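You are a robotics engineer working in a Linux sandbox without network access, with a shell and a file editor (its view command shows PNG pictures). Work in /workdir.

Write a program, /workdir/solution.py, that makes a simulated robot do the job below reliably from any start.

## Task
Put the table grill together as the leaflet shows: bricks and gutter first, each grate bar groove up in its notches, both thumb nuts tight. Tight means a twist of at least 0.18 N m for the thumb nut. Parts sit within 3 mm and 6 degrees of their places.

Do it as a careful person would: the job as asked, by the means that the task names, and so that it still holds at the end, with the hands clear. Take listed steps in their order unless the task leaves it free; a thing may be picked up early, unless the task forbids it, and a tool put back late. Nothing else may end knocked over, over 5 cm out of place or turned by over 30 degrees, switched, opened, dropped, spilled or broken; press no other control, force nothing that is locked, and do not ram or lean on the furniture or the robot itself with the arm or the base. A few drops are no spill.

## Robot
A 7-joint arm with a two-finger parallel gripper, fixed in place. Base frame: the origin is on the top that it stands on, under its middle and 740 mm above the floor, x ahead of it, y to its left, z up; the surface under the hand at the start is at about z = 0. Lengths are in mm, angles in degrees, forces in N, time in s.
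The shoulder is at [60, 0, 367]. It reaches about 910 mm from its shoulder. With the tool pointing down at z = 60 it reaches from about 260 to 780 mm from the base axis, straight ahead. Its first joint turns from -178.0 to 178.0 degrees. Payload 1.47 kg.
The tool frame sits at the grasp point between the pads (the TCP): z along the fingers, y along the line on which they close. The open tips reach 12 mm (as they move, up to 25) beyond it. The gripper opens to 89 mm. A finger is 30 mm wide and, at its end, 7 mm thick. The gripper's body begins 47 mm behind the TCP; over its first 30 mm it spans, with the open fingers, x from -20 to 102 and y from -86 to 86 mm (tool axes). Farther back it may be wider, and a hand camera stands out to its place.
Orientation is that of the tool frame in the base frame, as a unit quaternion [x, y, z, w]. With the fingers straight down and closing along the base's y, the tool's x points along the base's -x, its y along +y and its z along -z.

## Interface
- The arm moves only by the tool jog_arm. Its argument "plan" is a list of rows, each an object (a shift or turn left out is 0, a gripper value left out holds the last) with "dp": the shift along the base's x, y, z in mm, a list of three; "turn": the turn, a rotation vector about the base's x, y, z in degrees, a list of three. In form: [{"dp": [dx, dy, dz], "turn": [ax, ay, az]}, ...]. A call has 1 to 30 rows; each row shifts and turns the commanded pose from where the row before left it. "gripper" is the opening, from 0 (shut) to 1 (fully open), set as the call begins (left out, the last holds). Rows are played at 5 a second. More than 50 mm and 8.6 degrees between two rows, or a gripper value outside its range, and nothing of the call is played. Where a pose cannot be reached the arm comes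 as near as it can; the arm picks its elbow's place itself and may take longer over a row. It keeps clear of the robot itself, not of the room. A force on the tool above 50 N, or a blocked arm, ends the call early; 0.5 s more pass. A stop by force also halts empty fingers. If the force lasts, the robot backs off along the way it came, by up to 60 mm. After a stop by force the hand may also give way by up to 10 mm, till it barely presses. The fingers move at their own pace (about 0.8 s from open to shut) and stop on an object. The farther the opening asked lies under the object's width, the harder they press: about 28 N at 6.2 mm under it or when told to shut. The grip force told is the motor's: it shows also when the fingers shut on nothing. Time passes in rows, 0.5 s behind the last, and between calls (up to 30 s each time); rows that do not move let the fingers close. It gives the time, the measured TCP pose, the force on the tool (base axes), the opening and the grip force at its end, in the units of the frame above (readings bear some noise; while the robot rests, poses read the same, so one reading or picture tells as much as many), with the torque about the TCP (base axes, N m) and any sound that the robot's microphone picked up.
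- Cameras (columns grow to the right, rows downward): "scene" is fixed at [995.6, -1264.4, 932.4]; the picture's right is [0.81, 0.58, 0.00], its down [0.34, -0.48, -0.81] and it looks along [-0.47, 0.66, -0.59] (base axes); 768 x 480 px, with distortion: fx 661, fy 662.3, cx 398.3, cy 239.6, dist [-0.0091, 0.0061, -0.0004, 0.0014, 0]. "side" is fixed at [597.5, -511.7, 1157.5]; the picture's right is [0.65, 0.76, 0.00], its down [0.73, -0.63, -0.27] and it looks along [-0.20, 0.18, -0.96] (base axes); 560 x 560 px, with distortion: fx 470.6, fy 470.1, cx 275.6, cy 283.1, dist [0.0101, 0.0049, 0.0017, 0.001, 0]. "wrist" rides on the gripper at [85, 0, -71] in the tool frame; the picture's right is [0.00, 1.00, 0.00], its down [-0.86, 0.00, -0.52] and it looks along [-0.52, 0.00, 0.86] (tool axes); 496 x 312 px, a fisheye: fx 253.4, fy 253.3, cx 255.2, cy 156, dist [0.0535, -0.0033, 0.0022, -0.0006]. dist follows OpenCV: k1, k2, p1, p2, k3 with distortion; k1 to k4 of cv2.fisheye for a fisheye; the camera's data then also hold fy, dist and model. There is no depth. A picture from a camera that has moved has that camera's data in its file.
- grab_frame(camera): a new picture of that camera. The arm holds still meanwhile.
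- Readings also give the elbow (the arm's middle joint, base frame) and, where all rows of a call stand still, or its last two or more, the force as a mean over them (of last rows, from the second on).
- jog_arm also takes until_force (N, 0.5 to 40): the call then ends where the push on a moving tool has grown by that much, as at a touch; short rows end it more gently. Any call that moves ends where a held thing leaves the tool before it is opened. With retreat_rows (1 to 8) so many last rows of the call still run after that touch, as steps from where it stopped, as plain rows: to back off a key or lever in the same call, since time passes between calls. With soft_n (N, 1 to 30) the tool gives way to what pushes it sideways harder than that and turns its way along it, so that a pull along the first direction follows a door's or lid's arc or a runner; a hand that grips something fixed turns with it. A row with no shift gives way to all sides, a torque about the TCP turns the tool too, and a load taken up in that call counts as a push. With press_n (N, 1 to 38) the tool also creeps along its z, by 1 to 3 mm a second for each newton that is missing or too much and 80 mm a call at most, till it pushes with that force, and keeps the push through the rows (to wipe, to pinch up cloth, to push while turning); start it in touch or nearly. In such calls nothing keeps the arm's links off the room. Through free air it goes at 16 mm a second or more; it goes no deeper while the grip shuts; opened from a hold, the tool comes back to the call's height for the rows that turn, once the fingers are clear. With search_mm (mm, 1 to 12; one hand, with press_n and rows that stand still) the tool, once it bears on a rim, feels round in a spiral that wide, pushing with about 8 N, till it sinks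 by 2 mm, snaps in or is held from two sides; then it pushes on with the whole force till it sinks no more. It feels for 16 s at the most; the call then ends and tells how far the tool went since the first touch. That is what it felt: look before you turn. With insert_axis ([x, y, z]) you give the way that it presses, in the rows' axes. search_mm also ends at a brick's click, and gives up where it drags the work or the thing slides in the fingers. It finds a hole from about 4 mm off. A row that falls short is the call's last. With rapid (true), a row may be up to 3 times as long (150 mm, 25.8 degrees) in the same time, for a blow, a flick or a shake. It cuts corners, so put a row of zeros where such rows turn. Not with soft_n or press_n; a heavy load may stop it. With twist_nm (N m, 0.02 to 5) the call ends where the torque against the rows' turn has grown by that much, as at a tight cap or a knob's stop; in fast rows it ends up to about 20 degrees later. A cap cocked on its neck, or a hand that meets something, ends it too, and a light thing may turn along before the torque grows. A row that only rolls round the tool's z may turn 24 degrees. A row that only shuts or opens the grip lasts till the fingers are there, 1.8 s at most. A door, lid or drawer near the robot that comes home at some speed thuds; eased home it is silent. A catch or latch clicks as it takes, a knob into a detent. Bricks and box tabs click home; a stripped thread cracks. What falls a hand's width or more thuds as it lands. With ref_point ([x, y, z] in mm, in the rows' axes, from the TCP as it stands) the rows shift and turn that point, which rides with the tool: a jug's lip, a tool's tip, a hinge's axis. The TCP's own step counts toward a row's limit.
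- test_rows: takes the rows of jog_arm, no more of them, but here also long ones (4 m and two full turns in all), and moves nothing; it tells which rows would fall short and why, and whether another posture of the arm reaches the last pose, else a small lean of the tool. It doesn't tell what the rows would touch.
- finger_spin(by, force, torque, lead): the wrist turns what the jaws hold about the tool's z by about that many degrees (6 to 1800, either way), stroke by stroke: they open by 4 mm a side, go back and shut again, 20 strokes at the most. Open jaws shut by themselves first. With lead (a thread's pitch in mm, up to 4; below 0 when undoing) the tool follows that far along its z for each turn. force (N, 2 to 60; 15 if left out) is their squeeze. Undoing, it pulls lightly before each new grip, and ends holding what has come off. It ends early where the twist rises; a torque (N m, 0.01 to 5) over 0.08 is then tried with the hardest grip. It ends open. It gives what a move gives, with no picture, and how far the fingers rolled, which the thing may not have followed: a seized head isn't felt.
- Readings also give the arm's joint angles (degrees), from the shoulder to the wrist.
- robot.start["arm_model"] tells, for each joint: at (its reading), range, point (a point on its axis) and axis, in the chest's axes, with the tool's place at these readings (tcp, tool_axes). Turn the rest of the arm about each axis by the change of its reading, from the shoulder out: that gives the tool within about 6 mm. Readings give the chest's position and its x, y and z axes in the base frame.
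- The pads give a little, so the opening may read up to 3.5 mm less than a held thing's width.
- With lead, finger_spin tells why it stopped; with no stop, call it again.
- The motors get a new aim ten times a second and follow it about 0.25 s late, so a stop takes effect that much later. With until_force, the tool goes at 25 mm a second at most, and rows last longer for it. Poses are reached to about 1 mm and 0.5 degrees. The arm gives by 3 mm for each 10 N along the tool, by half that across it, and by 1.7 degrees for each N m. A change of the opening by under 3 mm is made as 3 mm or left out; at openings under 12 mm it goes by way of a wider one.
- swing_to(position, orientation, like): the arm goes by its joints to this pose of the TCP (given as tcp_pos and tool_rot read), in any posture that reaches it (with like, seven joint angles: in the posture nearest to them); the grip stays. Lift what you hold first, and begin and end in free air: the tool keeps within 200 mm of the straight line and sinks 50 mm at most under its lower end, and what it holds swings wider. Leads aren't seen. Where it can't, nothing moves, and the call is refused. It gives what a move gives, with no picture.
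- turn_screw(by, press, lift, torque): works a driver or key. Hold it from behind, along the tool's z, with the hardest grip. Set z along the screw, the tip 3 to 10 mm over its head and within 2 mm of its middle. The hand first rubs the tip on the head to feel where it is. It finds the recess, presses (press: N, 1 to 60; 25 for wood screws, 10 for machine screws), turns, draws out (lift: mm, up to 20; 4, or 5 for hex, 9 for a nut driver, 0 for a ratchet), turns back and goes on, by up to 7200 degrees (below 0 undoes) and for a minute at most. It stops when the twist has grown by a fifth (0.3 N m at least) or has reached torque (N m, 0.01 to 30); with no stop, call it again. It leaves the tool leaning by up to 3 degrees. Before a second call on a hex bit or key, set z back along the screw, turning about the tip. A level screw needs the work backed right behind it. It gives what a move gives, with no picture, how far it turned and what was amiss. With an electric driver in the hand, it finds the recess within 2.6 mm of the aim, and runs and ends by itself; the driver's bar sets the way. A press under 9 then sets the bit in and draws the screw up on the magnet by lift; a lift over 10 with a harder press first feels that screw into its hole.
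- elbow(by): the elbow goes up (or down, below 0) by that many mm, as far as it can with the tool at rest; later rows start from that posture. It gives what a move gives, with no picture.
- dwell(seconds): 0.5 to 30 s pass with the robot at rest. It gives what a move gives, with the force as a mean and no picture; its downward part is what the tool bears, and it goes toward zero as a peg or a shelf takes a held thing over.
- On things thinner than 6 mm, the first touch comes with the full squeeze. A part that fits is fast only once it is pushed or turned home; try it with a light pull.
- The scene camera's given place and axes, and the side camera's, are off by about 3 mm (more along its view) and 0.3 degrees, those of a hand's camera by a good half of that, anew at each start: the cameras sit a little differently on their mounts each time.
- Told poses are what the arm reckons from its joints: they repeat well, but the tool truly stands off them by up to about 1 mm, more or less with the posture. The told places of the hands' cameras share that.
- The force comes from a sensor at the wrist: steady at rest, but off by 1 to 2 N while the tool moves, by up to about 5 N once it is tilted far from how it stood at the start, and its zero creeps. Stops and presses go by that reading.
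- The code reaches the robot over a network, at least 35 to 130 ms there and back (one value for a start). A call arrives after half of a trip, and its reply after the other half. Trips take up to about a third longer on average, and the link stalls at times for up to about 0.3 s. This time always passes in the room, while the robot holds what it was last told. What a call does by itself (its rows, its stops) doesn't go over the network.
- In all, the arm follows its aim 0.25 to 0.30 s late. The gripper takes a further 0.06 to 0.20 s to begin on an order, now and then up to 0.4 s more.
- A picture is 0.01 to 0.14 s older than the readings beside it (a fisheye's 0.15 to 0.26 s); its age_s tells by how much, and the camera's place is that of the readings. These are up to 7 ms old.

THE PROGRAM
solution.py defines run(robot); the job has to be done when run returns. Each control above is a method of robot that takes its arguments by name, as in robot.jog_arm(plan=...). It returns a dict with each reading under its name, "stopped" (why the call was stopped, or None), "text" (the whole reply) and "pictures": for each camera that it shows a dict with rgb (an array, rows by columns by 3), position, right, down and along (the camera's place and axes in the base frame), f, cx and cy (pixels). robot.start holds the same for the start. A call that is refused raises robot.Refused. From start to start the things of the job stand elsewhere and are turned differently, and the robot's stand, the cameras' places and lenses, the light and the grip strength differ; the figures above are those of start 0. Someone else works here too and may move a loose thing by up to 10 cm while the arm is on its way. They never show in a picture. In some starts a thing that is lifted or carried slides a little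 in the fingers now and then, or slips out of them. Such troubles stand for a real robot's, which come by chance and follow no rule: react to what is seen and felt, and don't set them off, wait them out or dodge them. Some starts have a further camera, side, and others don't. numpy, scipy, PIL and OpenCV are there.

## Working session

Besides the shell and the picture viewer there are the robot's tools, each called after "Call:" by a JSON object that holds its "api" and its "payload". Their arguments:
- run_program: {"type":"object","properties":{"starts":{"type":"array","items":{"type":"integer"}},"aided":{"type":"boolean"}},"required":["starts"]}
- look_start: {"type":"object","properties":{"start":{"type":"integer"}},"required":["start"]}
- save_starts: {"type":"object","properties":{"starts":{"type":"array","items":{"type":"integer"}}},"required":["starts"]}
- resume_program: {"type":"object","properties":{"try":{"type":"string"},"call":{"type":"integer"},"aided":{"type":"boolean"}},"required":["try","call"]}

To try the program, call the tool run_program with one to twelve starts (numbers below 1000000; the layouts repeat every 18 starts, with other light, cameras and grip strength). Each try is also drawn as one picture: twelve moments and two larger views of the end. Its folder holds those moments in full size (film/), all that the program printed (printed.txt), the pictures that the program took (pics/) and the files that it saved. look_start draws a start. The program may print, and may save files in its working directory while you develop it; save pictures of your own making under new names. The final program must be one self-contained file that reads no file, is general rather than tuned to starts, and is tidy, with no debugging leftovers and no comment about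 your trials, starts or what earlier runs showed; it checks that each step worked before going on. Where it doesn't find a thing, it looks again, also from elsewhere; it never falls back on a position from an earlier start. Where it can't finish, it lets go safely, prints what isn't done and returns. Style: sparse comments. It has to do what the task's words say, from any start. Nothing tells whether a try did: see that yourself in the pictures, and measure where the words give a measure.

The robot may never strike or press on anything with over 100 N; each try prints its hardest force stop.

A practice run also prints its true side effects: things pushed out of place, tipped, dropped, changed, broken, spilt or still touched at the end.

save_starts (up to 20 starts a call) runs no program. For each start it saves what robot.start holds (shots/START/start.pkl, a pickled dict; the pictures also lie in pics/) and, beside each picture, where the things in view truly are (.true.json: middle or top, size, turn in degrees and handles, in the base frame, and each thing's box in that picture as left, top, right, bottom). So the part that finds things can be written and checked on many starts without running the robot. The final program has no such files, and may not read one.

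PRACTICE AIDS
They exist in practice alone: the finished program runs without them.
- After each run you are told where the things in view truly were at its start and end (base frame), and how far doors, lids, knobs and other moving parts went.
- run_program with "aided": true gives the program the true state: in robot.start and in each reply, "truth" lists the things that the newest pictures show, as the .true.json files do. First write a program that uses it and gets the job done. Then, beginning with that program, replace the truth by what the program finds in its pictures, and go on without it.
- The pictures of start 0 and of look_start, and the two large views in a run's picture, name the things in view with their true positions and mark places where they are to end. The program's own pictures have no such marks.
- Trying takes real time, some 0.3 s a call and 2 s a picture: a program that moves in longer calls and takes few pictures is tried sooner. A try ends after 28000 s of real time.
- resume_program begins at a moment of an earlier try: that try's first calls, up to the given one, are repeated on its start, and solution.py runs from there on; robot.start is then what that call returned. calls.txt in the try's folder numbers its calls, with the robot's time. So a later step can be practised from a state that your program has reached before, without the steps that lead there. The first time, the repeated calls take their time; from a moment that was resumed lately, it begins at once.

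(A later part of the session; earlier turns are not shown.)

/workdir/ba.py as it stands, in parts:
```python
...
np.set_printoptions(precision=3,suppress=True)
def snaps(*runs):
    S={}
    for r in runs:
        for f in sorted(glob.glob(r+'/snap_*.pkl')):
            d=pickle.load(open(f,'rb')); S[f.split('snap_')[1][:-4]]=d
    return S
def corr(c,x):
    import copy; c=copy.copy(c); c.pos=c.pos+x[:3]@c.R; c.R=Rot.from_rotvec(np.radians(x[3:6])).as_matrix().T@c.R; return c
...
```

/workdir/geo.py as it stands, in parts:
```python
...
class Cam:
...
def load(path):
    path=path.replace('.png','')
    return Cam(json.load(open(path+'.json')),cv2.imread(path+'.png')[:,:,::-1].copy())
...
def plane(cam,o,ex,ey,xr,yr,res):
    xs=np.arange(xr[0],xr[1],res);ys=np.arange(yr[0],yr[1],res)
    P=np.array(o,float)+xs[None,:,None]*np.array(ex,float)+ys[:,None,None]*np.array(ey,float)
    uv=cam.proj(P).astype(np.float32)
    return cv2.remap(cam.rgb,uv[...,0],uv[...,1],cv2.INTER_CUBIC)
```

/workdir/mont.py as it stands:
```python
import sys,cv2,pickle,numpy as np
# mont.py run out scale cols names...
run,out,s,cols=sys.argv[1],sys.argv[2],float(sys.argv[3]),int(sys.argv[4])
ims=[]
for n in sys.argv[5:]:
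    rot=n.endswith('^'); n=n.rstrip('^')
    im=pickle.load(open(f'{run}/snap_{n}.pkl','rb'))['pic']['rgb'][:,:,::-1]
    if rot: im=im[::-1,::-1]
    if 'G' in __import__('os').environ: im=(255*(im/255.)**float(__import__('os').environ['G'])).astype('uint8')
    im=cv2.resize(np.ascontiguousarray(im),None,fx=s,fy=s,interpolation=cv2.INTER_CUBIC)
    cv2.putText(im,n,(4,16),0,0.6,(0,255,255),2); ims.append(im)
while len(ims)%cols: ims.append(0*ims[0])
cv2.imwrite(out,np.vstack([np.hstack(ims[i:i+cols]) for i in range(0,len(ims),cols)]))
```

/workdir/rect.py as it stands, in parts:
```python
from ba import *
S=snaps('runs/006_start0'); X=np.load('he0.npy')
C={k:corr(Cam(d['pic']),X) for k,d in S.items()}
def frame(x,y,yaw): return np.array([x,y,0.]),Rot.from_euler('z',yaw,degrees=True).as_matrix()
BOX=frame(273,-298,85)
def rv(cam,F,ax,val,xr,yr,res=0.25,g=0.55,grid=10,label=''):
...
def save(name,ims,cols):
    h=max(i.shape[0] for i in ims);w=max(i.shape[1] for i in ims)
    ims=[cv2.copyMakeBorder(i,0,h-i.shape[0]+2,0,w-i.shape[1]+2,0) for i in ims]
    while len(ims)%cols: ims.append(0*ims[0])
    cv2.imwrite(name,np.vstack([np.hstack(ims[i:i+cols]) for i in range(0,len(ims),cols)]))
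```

Call:
{"api": "run_program", "payload": {"starts": [0]}}

```text
start 0: the program ran to its end; ended at 158 s after 146 calls; force stops 0; side effects: none; picture: runs/006_start0/film.png
truly, at the start (base frame, mm): grill firebox middle [273.0, -298.0, 58.0], turned 85.0 degrees; firebrick middle [457.0, -461.0, 11.0], turned -177.0 degrees; firebrick middle [488.0, -374.0, 11.0], turned 174.0 degrees; firebrick middle [483.0, -288.0, 11.0], turned -179.0 degrees; fat gutter middle [235.0, 107.0, 11.0], turned -177.0 degrees; notched rail middle [314.0, -58.0, 20.0], turned 176.0 degrees; notched rail middle [317.0, -13.0, 20.0], turned 176.0 degrees; wind shield middle [320.0, 32.0, 50.0], turned 176.0 degrees; grate bar middle [483.0, -606.0, 18.0], turned -175.0 degrees; grate bar middle [447.0, -610.0, 18.0], turned -175.0 degrees; grate bar middle [412.0, -613.0, 18.0], turned -175.0 degrees; grate bar middle [376.0, -616.0, 18.0], turned -175.0 degrees; grate bar middle [340.0, -620.0, 18.0], turned -175.0 degrees; grate bar middle [304.0, -623.0, 18.0], turned -175.0 degrees; grate bar middle [268.0, -626.0, 18.0], turned -175.0 degrees; grate bar middle [232.0, -630.0, 18.0], turned -175.0 degrees
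truly, at the end (base frame, mm): grill firebox middle [273.0, -298.0, 58.0], turned 85.0 degrees; firebrick middle [457.0, -461.0, 11.0], turned -177.0 degrees; firebrick middle [488.0, -374.0, 11.0], turned 174.0 degrees; firebrick middle [483.0, -288.0, 11.0], turned -179.0 degrees; fat gutter middle [235.0, 107.0, 11.0], turned -177.0 degrees; notched rail middle [314.0, -58.0, 20.0], turned 176.0 degrees; notched rail middle [317.0, -13.0, 20.0], turned 176.0 degrees; wind shield middle [320.0, 32.0, 50.0], turned 176.0 degrees; grate bar middle [483.0, -606.0, 18.0], turned -175.0 degrees; grate bar middle [447.0, -610.0, 18.0], turned -175.0 degrees; grate bar middle [412.0, -613.0, 18.0], turned -175.0 degrees; grate bar middle [376.0, -616.0, 18.0], turned -175.0 degrees; grate bar middle [340.0, -620.0, 18.0], turned -175.0 degrees; grate bar middle [304.0, -623.0, 18.0], turned -175.0 degrees; grate bar middle [268.0, -626.0, 18.0], turned -175.0 degrees; grate bar middle [232.0, -630.0, 18.0], turned -175.0 degrees
, 10.9, -3.3, 142.1, -82.1, 11.3, 105.5]
e2 [ 156.  -382.6  149.3] [-0.16  0.29 -0.5 ] [-80.6, 2.3, 4.5, 152.5, -12.8, 16.0, 30.9]
e3 [ 352.3 -436.5  132.8] [ 0.06 -0.06  0.11] [-59.6, 31.6, 1.4, 106.3, 7.0, 50.5, 31.7]
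e4 [ 255.3 -281.3  170. ] [-0.05  0.41 -0.19] [-54.8, -11.4, 0.1, 163.3, -46.0, 18.0, 83.4]
e5 [ 265.4 -169.6  174.5] [0.27 0.37 0.13] [-39.0, -23.7, -0.7, 168.5, -0.3, 35.5, 55.5]
e6 [ 172.9 -191.9  174.4] [0.04 0.11 0.03] [-59.1, -36.5, -0.5, 176.5, -0.5, 40.2, 35.7]
b0 [ 168.5 -378.9  137. ] [-0.25  0.32 -0.26] [-72.7, 7.4, -1.3, 144.8, 0.4, 27.7, 110.7]
b1 [ 139.6 -376.5  146.4] [0.25 0.15 0.38] [-82.2, 4.0, 0.2, 148.0, 31.8, 28.2, 75.0]
b2 [ 161.3 -350.8  145.8] [ 0.34 -0.24  0.06] [-77.0, 2.1, 1.5, 149.3, 9.6, 30.1, 66.2]
b3 [ 270.  -358.1  170.2] [-0.06 -0.13  0.18] [-64.6, 5.5, 4.9, 139.6, -0.7, 35.0, 125.9]
g0 [ 154.9 -398.6  154.9] [ 0.12  0.06 -0.27] [-79.0, 3.5, 2.5, 149.3, -10.7, 18.1, -151.8]
g1 [ 361.  -336.2  147.9] [0.03 0.42 0.17] [-49.3, 11.9, 2.3, 138.0, -18.6, 24.8, -115.4]
g2 [ 256.4 -267.4  177.4] [-0.21 -0.02  0.28] [-53.9, -10.1, 0.2, 156.1, 0.4, 34.1, -139.1]
bar0 [ 368.5 -517.    75.1] [0.04 0.41 0.15] [-60.5, 40.7, -0.7, 110.3, -58.1, 11.3, -100.2]
bar1 [ 439.8 -532.4   77.4] [ 0.05 -0.22 -0.25] [-53.8, 49.9, 0.5, 88.6, -10.3, 33.3, -140.3]
bar2 [ 367.2 -588.1   87. ] [ 0.   -0.11 -0.14] [-64.0, 46.6, 0.2, 98.9, -50.7, 12.6, 68.9]
bar3 [ 297.8 -663.6   70.9] [ 0.1   0.13 -0.44] [-69.0, 55.6, -1.0, 83.9, -12.4, 21.8, 26.4]
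brick [ 449.6 -373.9  116.9] [ 0.05  0.1  -0.19] [-46.3, 27.4, 0.6, 122.8, 64.9, 21.4, -105.5]
nut0 [ 443.7 -170.    61.7] [ 0.08 -0.    0.36] [-39.5, 28.1, 0.2, 146.0, -52.2, -16.0, 13.4]
nut1 [ 507.5 -180.3   64.6] [-0.15 -0.3  -0.35] [-18.3, 43.5, -0.4, 98.8, -8.4, 61.6, -13.2]
han0 [476.4 -96.2  66.9] [-0.34 -0.2  -0.27] [-21.8, 29.8, 0.1, 153.1, -19.8, -30.7, -2.2]
r0 [456.2 -21.7  85.4] [ 0.3   0.11 -0.11] [-3.4, 29.6, 0.2, 119.7, 0.2, 55.8, 0.5]
r6 [387.9 -89.   93. ] [ 0.05 -0.3   0.23] [-23.5, 13.0, 0.4, 147.1, 39.1, 33.9, 35.3]
r7 [329.6 -67.7 126.2] [ 0.29  0.19 -0.07] [-14.8, -9.2, 1.6, 168.2, -12.6, 20.6, 92.7]
ik [520, -560, 420] -55 0 [-50.57  54.86  -0.13  22.92   0.11  92.05   4.38] 36.62360749330897
ik [520, -560, 420] 35 0 [-50.58  54.86  -0.1   22.92   0.09  92.06 -85.62] 36.58447256373612
ik [520, -560, 420] -55 0 [-50.57  54.86  -0.13  22.92   0.11  92.05   4.38] 36.62360749330897
ik [520, -560, 420] 35 0 [-50.58  54.86  -0.1   22.92   0.09  92.06 -85.62] 36.58447256373612
```

```bash
cd /workdir; cat runs/006_start0/printed.txt; sed -i "s#snaps('runs/002_start0','runs/003_start0')#snaps('runs/006_start0')#" ba.py rect.py; sed -i "s/    S=snaps('runs\/006_start0')/    S={k:d for k,d in snaps('runs\/006_start0').items() if k[:2] not in ('hs','ht','hw')}/" ba.py; python3 ba.py
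```

```text
top [ 263.2 -296.6  287.8] [ 0.48  0.5  -0.1 ] [-64.3, -26.2, 0.6, 152.4, 24.3, 45.7, -74.7]
f0 [ 320.3 -402.1  133.6] [ 0.05  0.42 -0.18] [-60.7, 18.2, 2.0, 131.5, 17.7, 25.5, -69.6]
f1 [ 339.1 -303.9  152.3] [-0.14 -0.1   0.  ] [-49.1, 6.2, 0.8, 144.0, 7.7, 26.4, -50.1]
f2 [ 343.8 -204.4  134.4] [-0.33 -0.56  0.04] [-41.6, -0.2, 5.7, 157.2, 8.3, 18.8, -38.7]
f3 [ 247.8 -185.   163. ] [0.29 0.35 0.35] [-47.1, -28.3, 1.0, 177.9, 29.2, 21.4, -67.7]
f5 [ 214.1 -413.8  148.9] [ 0.04 -0.5   0.11] [-74.5, 11.7, -1.6, 138.2, 50.1, 31.9, -114.6]
f6 [ 119.6 -389.6  125.6] [-0.07  0.39  0.24] [-90.5, 12.4, -2.0, 142.2, 56.3, 38.6, -136.6]
f7 [ 150.3 -267.2  162.6] [ 0.29 -0.04 -0.05] [-74.4, -19.1, -2.9, 169.0, 29.4, 28.6, -98.0]
f8 [ 408.1 -369.8  127.9] [0.64 0.19 0.15] [-39.1, 38.0, -2.0, 96.7, -14.3, 66.7, -27.6]
l0 [ 101.8 -345.2  138.8] [ 0.17 -0.2  -0.28] [-63.0, 0.9, -17.6, 152.6, -15.8, 28.8, -66.4]
l1 [  85.5 -345.   132.1] [-0.04 -0.1   0.01] [-66.0, 1.1, -19.6, 154.6, 1.0, 24.4, -96.5]
l2 [ 106.7 -350.8  133.5] [ 0.17 -0.03  0.48] [-74.6, 6.0, -2.4, 146.3, -22.0, 36.9, -43.5]
l3 [ 114.6 -539.3  126.4] [-0.43 -0.35  0.3 ] [-79.6, 31.5, -0.1, 109.4, -22.4, 42.9, -66.4]
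e0 [ 237.6 -489.7  166.6] [ 0.43 -0.11  0.27] [-71.9, 34.9, -1.5, 93.8, 8.8, 70.1, 17.3]
e1 [ 243.6 -412.6  147.1] [-0.25  0.6  -0.05] [-65.7, 10.9, -3.3, 142.1, -82.1, 11.3, 105.5]
e2 [ 156.  -382.6  149.3] [-0.16  0.29 -0.5 ] [-80.6, 2.3, 4.5, 152.5, -12.8, 16.0, 30.9]
e3 [ 352.3 -436.5  132.8] [ 0.06 -0.06  0.11] [-59.6, 31.6, 1.4, 106.3, 7.0, 50.5, 31.7]
e4 [ 255.3 -281.3  170. ] [-0.05  0.41 -0.19] [-54.8, -11.4, 0.1, 163.3, -46.0, 18.0, 83.4]
e5 [ 265.4 -169.6  174.5] [0.27 0.37 0.13] [-39.0, -23.7, -0.7, 168.5, -0.3, 35.5, 55.5]
e6 [ 172.9 -191.9  174.4] [0.04 0.11 0.03] [-59.1, -36.5, -0.5, 176.5, -0.5, 40.2, 35.7]
b0 [ 168.5 -378.9  137. ] [-0.25  0.32 -0.26] [-72.7, 7.4, -1.3, 144.8, 0.4, 27.7, 110.7]
b1 [ 139.6 -376.5  146.4] [0.25 0.15 0.38] [-82.2, 4.0, 0.2, 148.0, 31.8, 28.2, 75.0]
b2 [ 161.3 -350.8  145.8] [ 0.34 -0.24  0.06] [-77.0, 2.1, 1.5, 149.3, 9.6, 30.1, 66.2]
b3 [ 270.  -358.1  170.2] [-0.06 -0.13  0.18] [-64.6, 5.5, 4.9, 139.6, -0.7, 35.0, 125.9]
g0 [ 154.9 -398.6  154.9] [ 0.12  0.06 -0.27] [-79.0, 3.5, 2.5, 149.3, -10.7, 18.1, -151.8]
g1 [ 361.  -336.2  147.9] [0.03 0.42 0.17] [-49.3, 11.9, 2.3, 138.0, -18.6, 24.8, -115.4]
g2 [ 256.4 -267.4  177.4] [-0.21 -0.02  0.28] [-53.9, -10.1, 0.2, 156.1, 0.4, 34.1, -139.1]
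bar0 [ 368.5 -517.    75.1] [0.04 0.41 0.15] [-60.5, 40.7, -0.7, 110.3, -58.1, 11.3, -100.2]
bar1 [ 439.8 -532.4   77.4] [ 0.05 -0.22 -0.25] [-53.8, 49.9, 0.5, 88.6, -10.3, 33.3, -140.3]
bar2 [ 367.2 -588.1   87. ] [ 0.   -0.11 -0.14] [-64.0, 46.6, 0.2, 98.9, -50.7, 12.6, 68.9]
bar3 [ 297.8 -663.6   70.9] [ 0.1   0.13 -0.44] [-69.0, 55.6, -1.0, 83.9, -12.4, 21.8, 26.4]
brick [ 449.6 -373.9  116.9] [ 0.05  0.1  -0.19] [-46.3, 27.4, 0.6, 122.8, 64.9, 21.4, -105.5]
nut0 [ 443.7 -170.    61.7] [ 0.08 -0.    0.36] [-39.5, 28.1, 0.2, 146.0, -52.2, -16.0, 13.4]
nut1 [ 507.5 -180.3   64.6] [-0.15 -0.3  -0.35] [-18.3, 43.5, -0.4, 98.8, -8.4, 61.6, -13.2]
han0 [476.4 -96.2  66.9] [-0.34 -0.2  -0.27] [-21.8, 29.8, 0.1, 153.1, -19.8, -30.7, -2.2]
r0 [456.2 -21.7  85.4] [ 0.3   0.11 -0.11] [-3.4, 29.6, 0.2, 119.7, 0.2, 55.8, 0.5]
r6 [387.9 -89.   93. ] [ 0.05 -0.3   0.23] [-23.5, 13.0, 0.4, 147.1, 39.1, 33.9, 35.3]
r7 [329.6 -67.7 126.2] [ 0.29  0.19 -0.07] [-14.8, -9.2, 1.6, 168.2, -12.6, 20.6, 92.7]
ik [520, -560, 420] -55 0 [-50.57  54.86  -0.13  22.92   0.11  92.05   4.38] 36.62360749330897
ik [520, -560, 420] 35 0 [-50.58  54.86  -0.1   22.92   0.09  92.06 -85.62] 36.58447256373612
ik [520, -560, 420] -55 0 [-50.57  54.86  -0.13  22.92   0.11  92.05   4.38] 36.62360749330897
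ik [520, -560, 420] 35 0 [-50.58  54.86  -0.1   22.92   0.09  92.06 -85.62] 36.58447256373612
[ 84.481  -0.529 -71.   ] [-0.518 -0.     0.855] 0.206
[ 84.333  -0.176 -70.552] [-0.518  0.     0.855] 0.21
[ 85.001  -0.554 -70.892] [-0.519 -0.     0.855] 0.191
[ 84.487  -0.388 -70.993] [-0.517  0.001  0.856] 0.201
[ 84.523   0.623 -70.789] [-0.516 -0.001  0.856] 0.213
2105
1.0979942067751838
[-0.332 -0.999 -2.085 -0.142  0.113  0.088] 0.37992486336213493
```

```bash
cd /workdir; python3 - <<'E'
from ba import *
S=snaps('runs/006_start0')
D=[]
for k,d in S.items():
    if k[:2] in('hs','ht'): continue
    c=Cam(d['pic']);R=Rot.from_quat(d['q'])
    rel=R.inv()*Rot.from_matrix(c.R.T)
    D.append((k,R.inv().apply(c.pos-d['tcp']),rel,c.pos-d['tcp']-R.apply([84.7,-0.2,-70.8])))
m=Rot.concatenate([d[2] for d in D]).mean()
for k,p,r,w in D: print(k,p,(r*m.inv()).as_rotvec(degrees=True),w)
P=np.array([d[1] for d in D]);print(P.mean(0),P.std(0),m.as_matrix().T)
E
python3 -c "
from rect import *
save('v/a.png',[rv(C[k],BOX,'z',z,xr,yr,0.2,label=k,grid=10) for k,z,xr,yr in (('f6',100,(-150,-60),(60,130)),('e2',100,(-150,-60),(60,130)),('g0',100,(-150,-60),(60,130)),('f6',90,(-150,-60),(60,130)))],4)
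"; G=0.5 python3 mont.py runs/006_start0 v/b.png 1.8 2 f6^ e2^ g0^ b1^ b2^ e3^
```

```text
b0 [ 84.481  -0.529 -71.   ] [-0.036 -0.092 -0.021] [ 0.19  -0.347  0.2  ]
b1 [ 84.333  -0.176 -70.552] [-0.133 -0.054  0.069] [ 0.419 -0.014 -0.146]
b2 [ 85.001  -0.554 -70.892] [-0.077 -0.124  0.06 ] [-0.089 -0.46   0.067]
b3 [ 84.487  -0.388 -70.993] [-0.125 -0.024 -0.033] [ 0.196 -0.206  0.193]
bar0 [ 84.523   0.623 -70.789] [-0.023  0.061  0.037] [ 0.834 -0.095  0.064]
bar1 [ 84.796   0.53  -70.875] [-0.039 -0.01  -0.05 ] [0.719 0.17  0.057]
bar2 [ 85.635  -0.346 -70.829] [-0.019 -0.021 -0.001] [ 0.215 -0.797  0.465]
bar3 [ 85.742  -0.483 -70.79 ] [-0.091 -0.105  0.087] [ 0.368 -0.954  0.347]
brick [ 85.72    0.547 -70.835] [ 0.015 -0.003 -0.016] [ 0.883 -0.748  0.511]
e0 [ 85.363  -0.448 -71.106] [ 0.037 -0.076 -0.046] [ 0.183 -0.746  0.063]
e1 [ 85.697  -0.651 -70.758] [-0.02  -0.053  0.064] [ 0.372 -0.937  0.429]
e2 [ 85.45   -0.433 -70.849] [ 0.061 -0.078 -0.021] [ 0.168 -0.748  0.18 ]
e3 [ 85.623  -0.37  -70.641] [ 0.056 -0.061  0.008] [ 0.096 -0.891 -0.32 ]
e4 [ 85.912  -0.505 -70.615] [-0.022 -0.142  0.023] [ 0.195 -1.224  0.242]
e5 [ 85.563  -0.589 -70.959] [ 0.002 -0.009 -0.097] [ 0.313 -0.894  0.155]
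e6 [ 85.465  -0.581 -70.659] [-0.     0.007 -0.097] [ 0.313 -0.794 -0.145]
f0 [ 85.416   0.546 -70.958] [0.086 0.076 0.052] [ 0.613 -0.8    0.279]
f1 [ 85.587   0.22  -70.942] [ 0.101  0.043 -0.048] [ 0.831 -0.494  0.22 ]
f2 [ 86.001   0.385 -70.906] [ 0.107  0.065 -0.044] [ 1.231 -0.694  0.22 ]
f3 [ 85.515   0.859 -70.992] [0.032 0.034 0.072] [ 0.642 -1.118  0.4  ]
f5 [ 85.411   0.374 -70.761] [-0.029  0.065  0.029] [ 0.609 -0.631  0.262]
f6 [ 85.609   0.636 -70.877] [-0.002  0.083  0.06 ] [ 0.666 -0.897  0.532]
f7 [ 85.487   0.595 -70.751] [0.039 0.018 0.083] [ 0.702 -0.858  0.159]
f8 [ 85.427   0.679 -71.483] [ 0.01   0.079 -0.001] [ 0.867 -0.96   0.31 ]
g0 [ 84.905   0.595 -71.182] [-0.029  0.122 -0.023] [0.815 0.2   0.34 ]
g1 [ 84.625   0.412 -70.817] [-0.06  -0.003 -0.079] [ 0.604 -0.126  0.029]
g2 [ 84.873   0.702 -70.835] [-0.098 -0.011  0.046] [0.913 0.094 0.037]
han0 [ 85.856   0.368 -70.877] [-0.018  0.031 -0.013] [ 0.983 -0.57   0.611]
hw_open [ 85.55   -0.586 -70.8  ] [ 0.038 -0.038 -0.026] [ 0.329 -0.874  0.   ]
hw_shut [ 85.543  -0.686 -70.8  ] [ 0.045 -0.038 -0.027] [ 0.429 -0.874 -0.   ]
l0 [ 85.538   0.339 -71.048] [ 0.051  0.042 -0.072] [ 0.862 -0.543  0.13 ]
l1 [ 85.653   0.254 -71.   ] [ 0.053  0.087 -0.048] [ 1.017 -0.282  0.2  ]
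l2 [ 85.673   0.277 -71.019] [-0.021 -0.003 -0.05 ] [ 0.842 -0.714 -0.04 ]
l3 [ 85.464   0.317 -71.161] [ 0.036  0.09  -0.003] [ 0.864 -0.46   0.151]
nut0 [ 85.537   0.4   -70.746] [0.045 0.04  0.001] [ 0.805 -0.6    0.238]
nut1 [ 85.297   0.295 -71.184] [-0.009  0.1   -0.008] [ 0.704 -0.494  0.096]
r0 [ 85.415   0.472 -71.186] [0.072 0.028 0.018] [ 0.764 -0.726  0.049]
r6 [ 85.306  -0.349 -71.148] [ 0.04  -0.068  0.003] [ 0.101 -0.701  0.096]
r7 [ 85.375  -0.524 -70.944] [-0.084 -0.039  0.046] [ 0.276 -0.682  0.2  ]
top [ 85.775   0.74  -70.89 ] [ 0.01  -0.019  0.066] [ 0.899 -1.018  0.453]
[ 85.366   0.074 -70.911] [0.417 0.502 0.181] [[-0.001  1.     0.   ]
 [-0.856 -0.001 -0.517]
 [-0.517 -0.001  0.856]]
```

View /workdir/v/b.png

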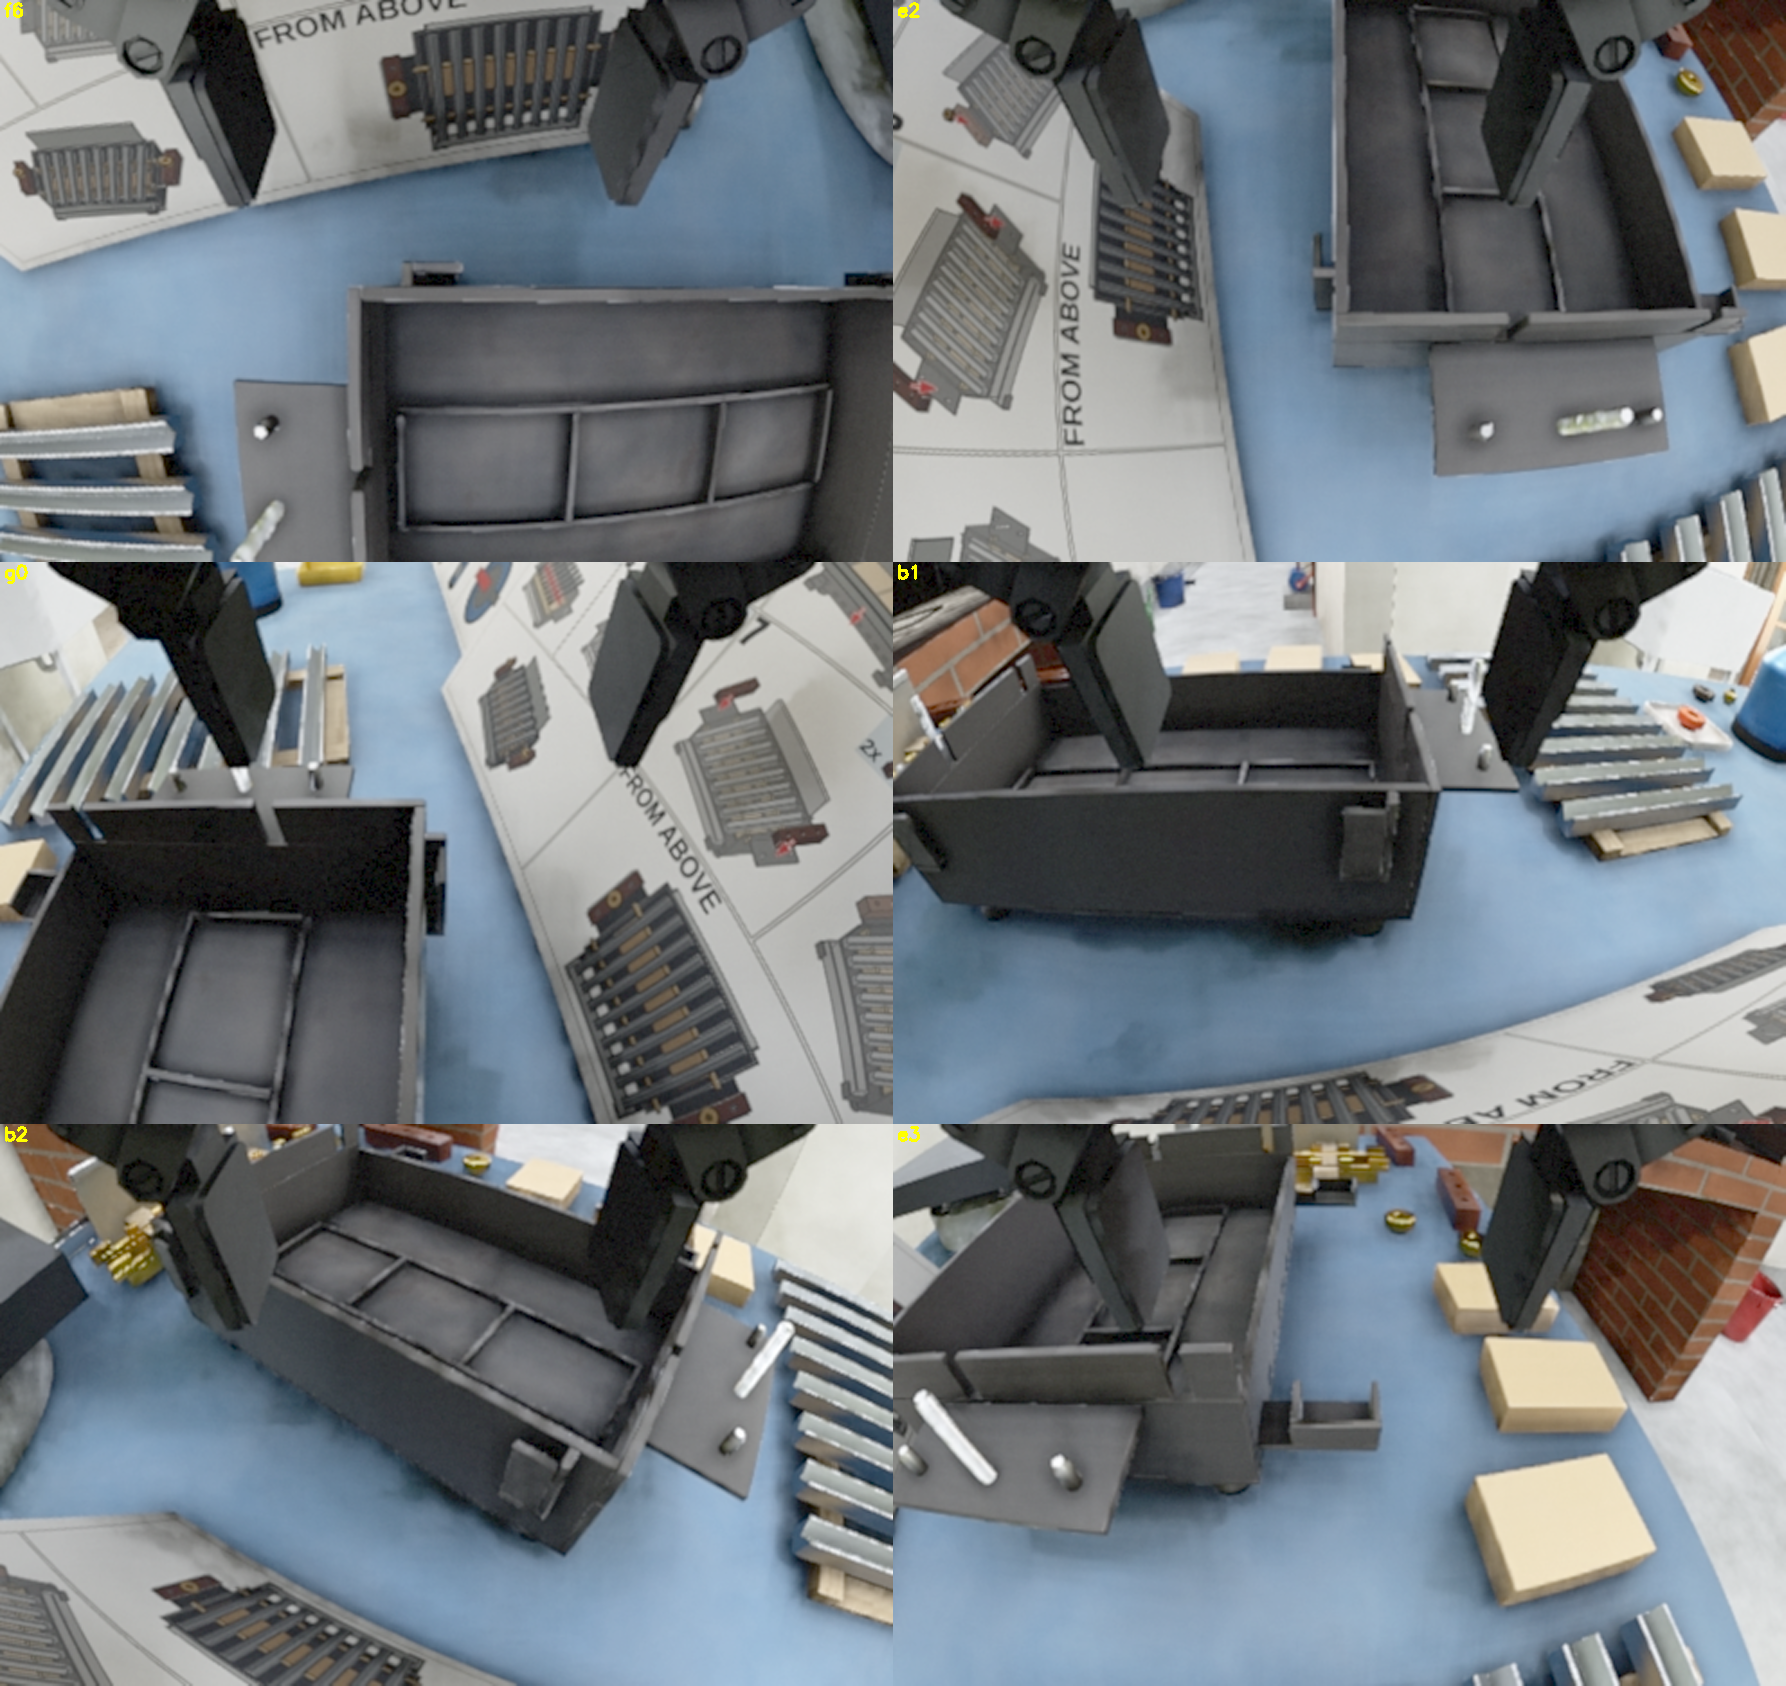

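```bash
cd /workdir; python3 - <<'E'
s=open('ba.py').read()
s=s.replace("        for f in sorted(glob.glob(r+'/snap_*.pkl')):\n            d=pickle.load(open(f,'rb')); ","""        for f in sorted(glob.glob(r+'/snap_*.pkl')):
            d=pickle.load(open(f,'rb'))
            if d['pic']['model']=='fisheye': d['pic']['position']=d['tcp']+np.array([0,-36.3,104.6])@(-np.array([d['pic'][k] for k in ('right','down','along')]))*[1,1,1] if 0 else d['tcp']+(MOUNT@np.array([85.1,0,-70.9]))@np.array([d['pic'][k] for k in ('right','down','along')])
            """)
s=s.replace("def snaps","MOUNT=np.array([[0,1,0],[-0.8558,0,-0.5173],[-0.5173,0,0.8558]])\ndef snaps")
open('ba.py','w').write(s)
s=open('rect.py').read()
s=s.replace("BOX=frame(273,-298,85)","BOX=frame(273-19*0.996,-298+19*0.087,85)")
open('rect.py','w').write(s)
E
python3 ba.py | tail -3
python3 -c "
from rect import *
save('v/a.png',[rv(C[k],BOX,ax,z,xr,yr,0.16,label=k,grid=10,g=0.5) for k,ax,z,xr,yr in (('f6','z',92,(-145,-75),(55,115)),('g0','u',-113,(55,115),(45,110)),('b1','v',92,(-140,-70),(45,110)),('b2','v',92,(-140,-70),(45,110)),
('f0','z',52,(-145,-75),(-140,-75)),('e3','u',-124,(-140,-75),(20,85)),('f8','v',-130,(-145,-75),(20,85)),('g1','u',-102,(-140,-75),(20,85)),
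('f5','z',35,(-135,-30),(-40,40)),('e4','z',35,(-55,55),(-40,40)),('e1','z',75,(-190,-120),(-55,55)),('f8','v',-85,(-145,-75),(20,105)))],4)
"
```

```text
2100
1.106372920991539
[-0.376 -1.242 -1.958 -0.161  0.127  0.08 ] 0.4329479064650072
```

View /workdir/v/a.png

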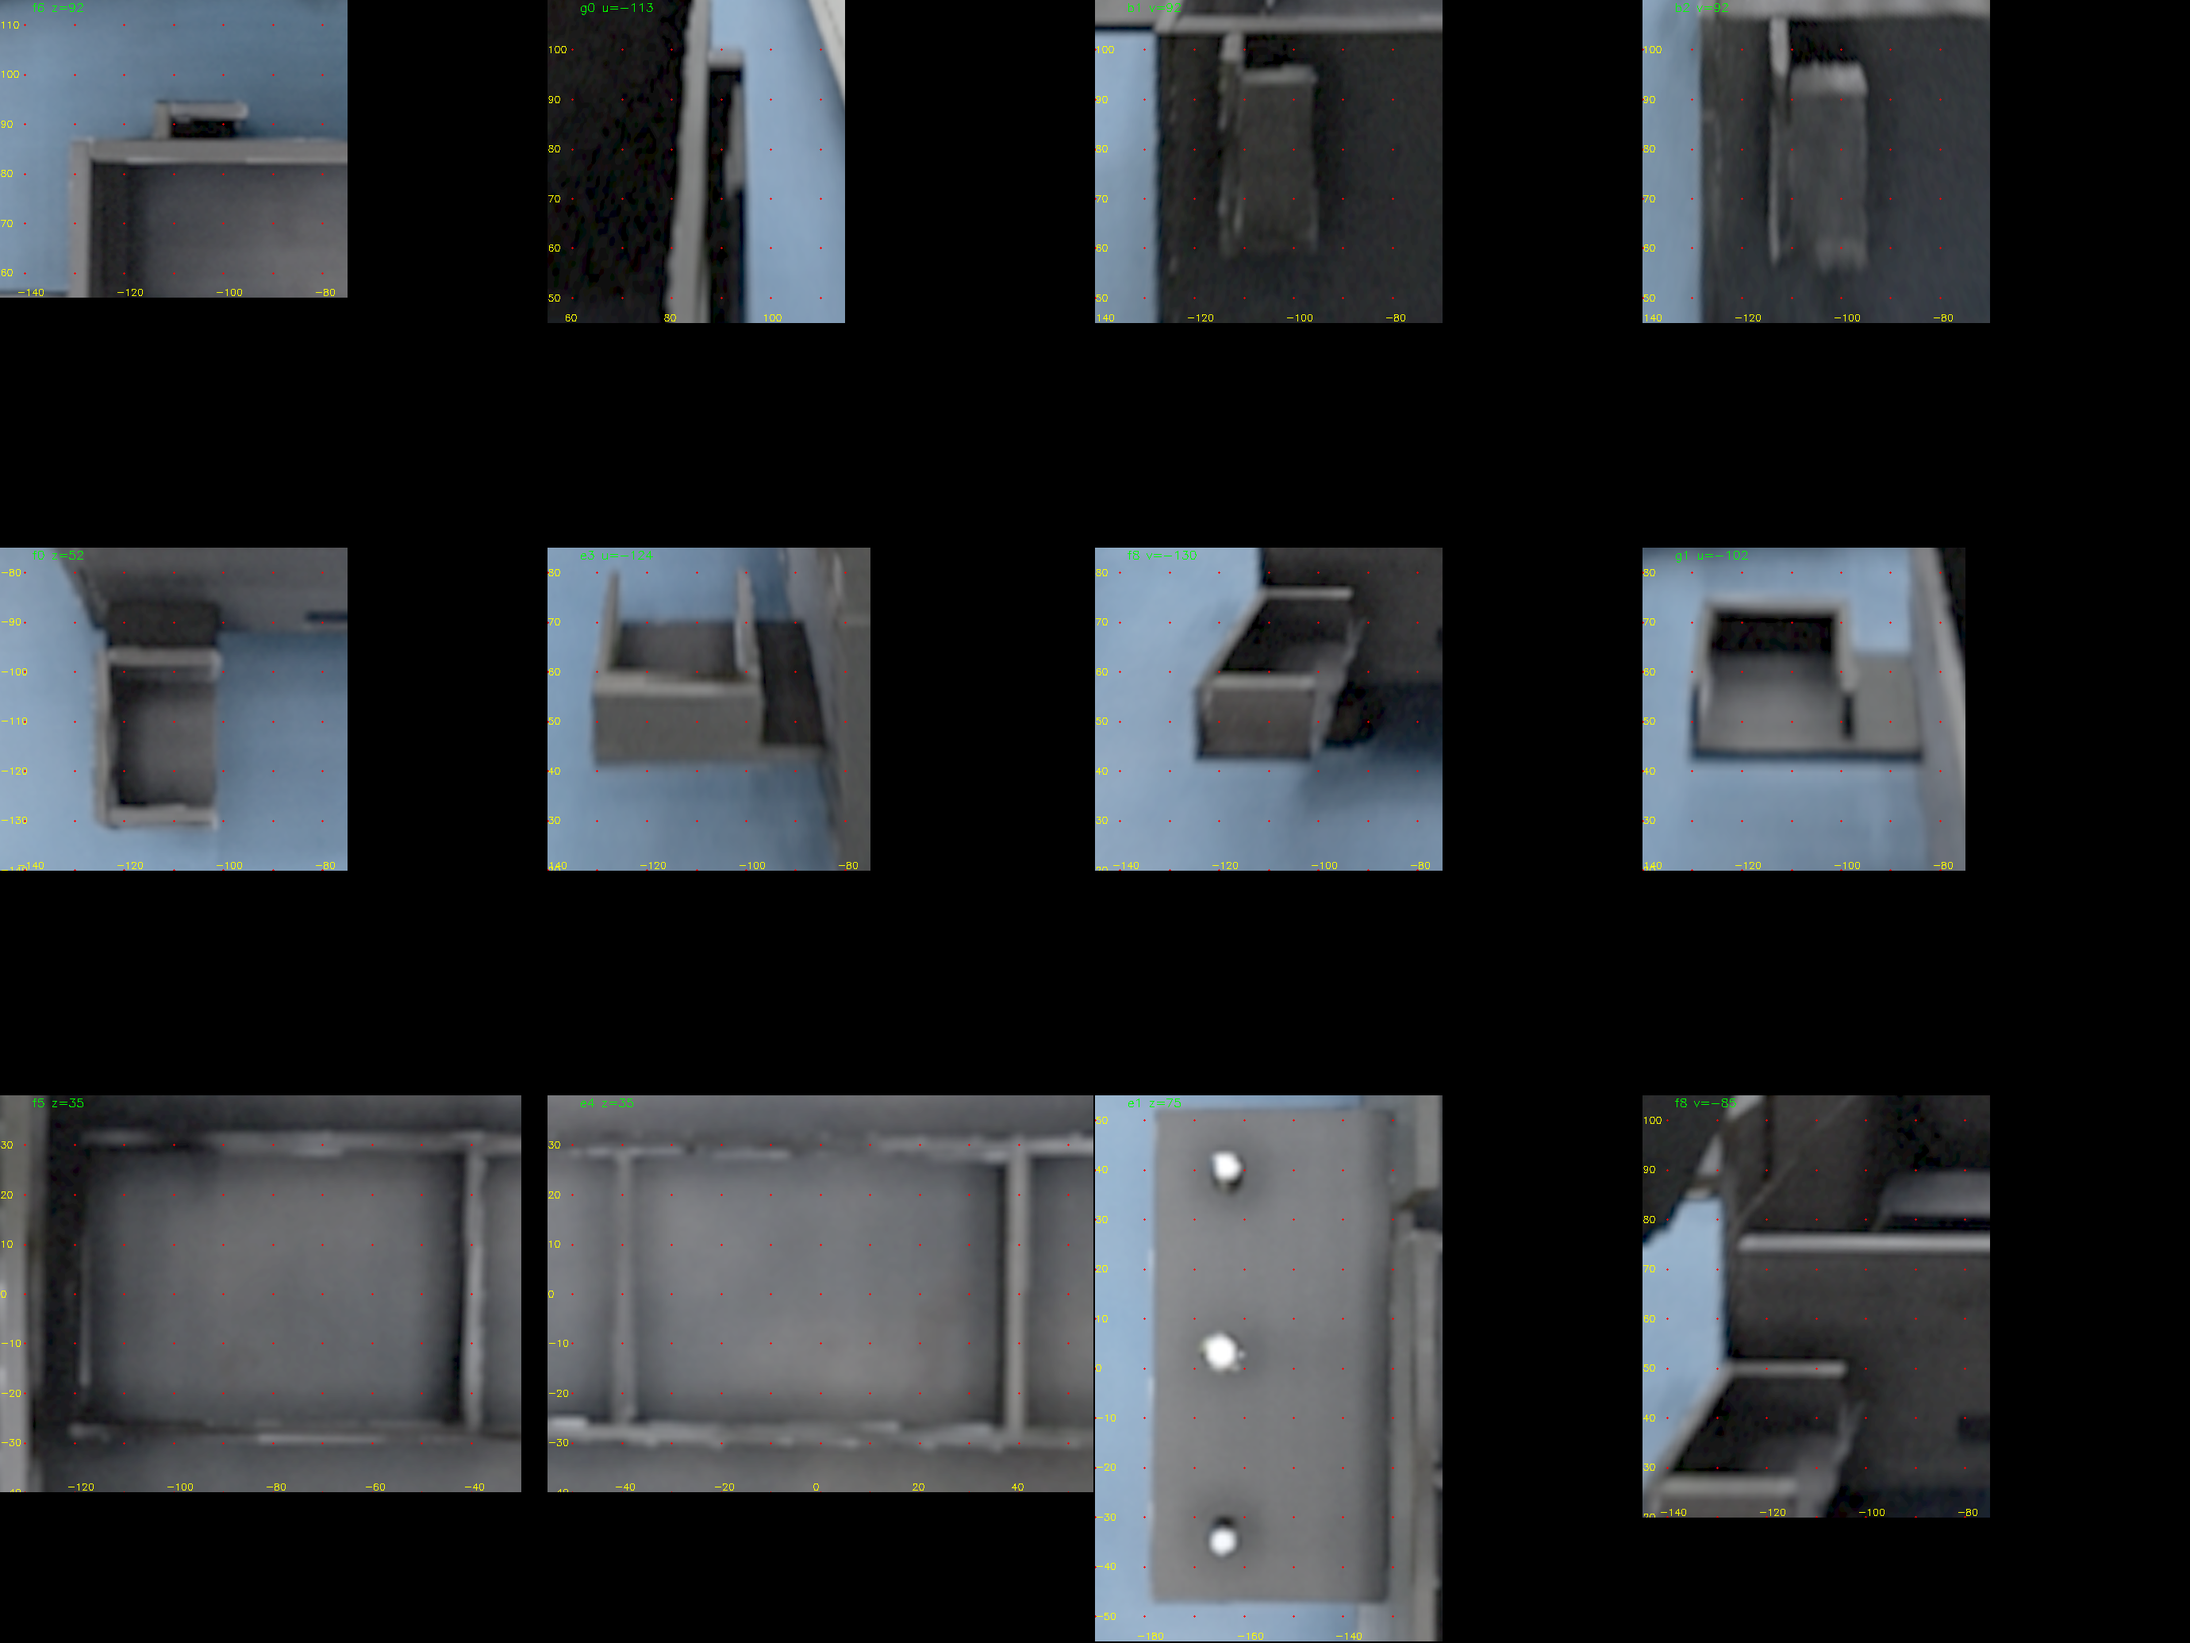

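```bash
cd /workdir; python3 -c "
from geo import *
ims=[]
for s in range(18):
    c=load(f'shots/{s}/pics/000_side')
    im=plane(c,[0,0,10],[0,1,0],[1,0,0],(-820,300),(-50,680),2.2)[:,:,::-1].copy()
    cv2.putText(im,str(s),(4,20),0,0.7,(0,0,255),2)
    for y in range(-800,300,100):
        for x in range(0,700,100): cv2.circle(im,(int((y+820)/2.2),int((x+50)/2.2)),1,(0,0,255),-1)
    ims.append(im)
cv2.imwrite('v/a.png',np.vstack([np.hstack(ims[i:i+3]) for i in range(0,18,3)]))
"
```

```text
(no output)
```

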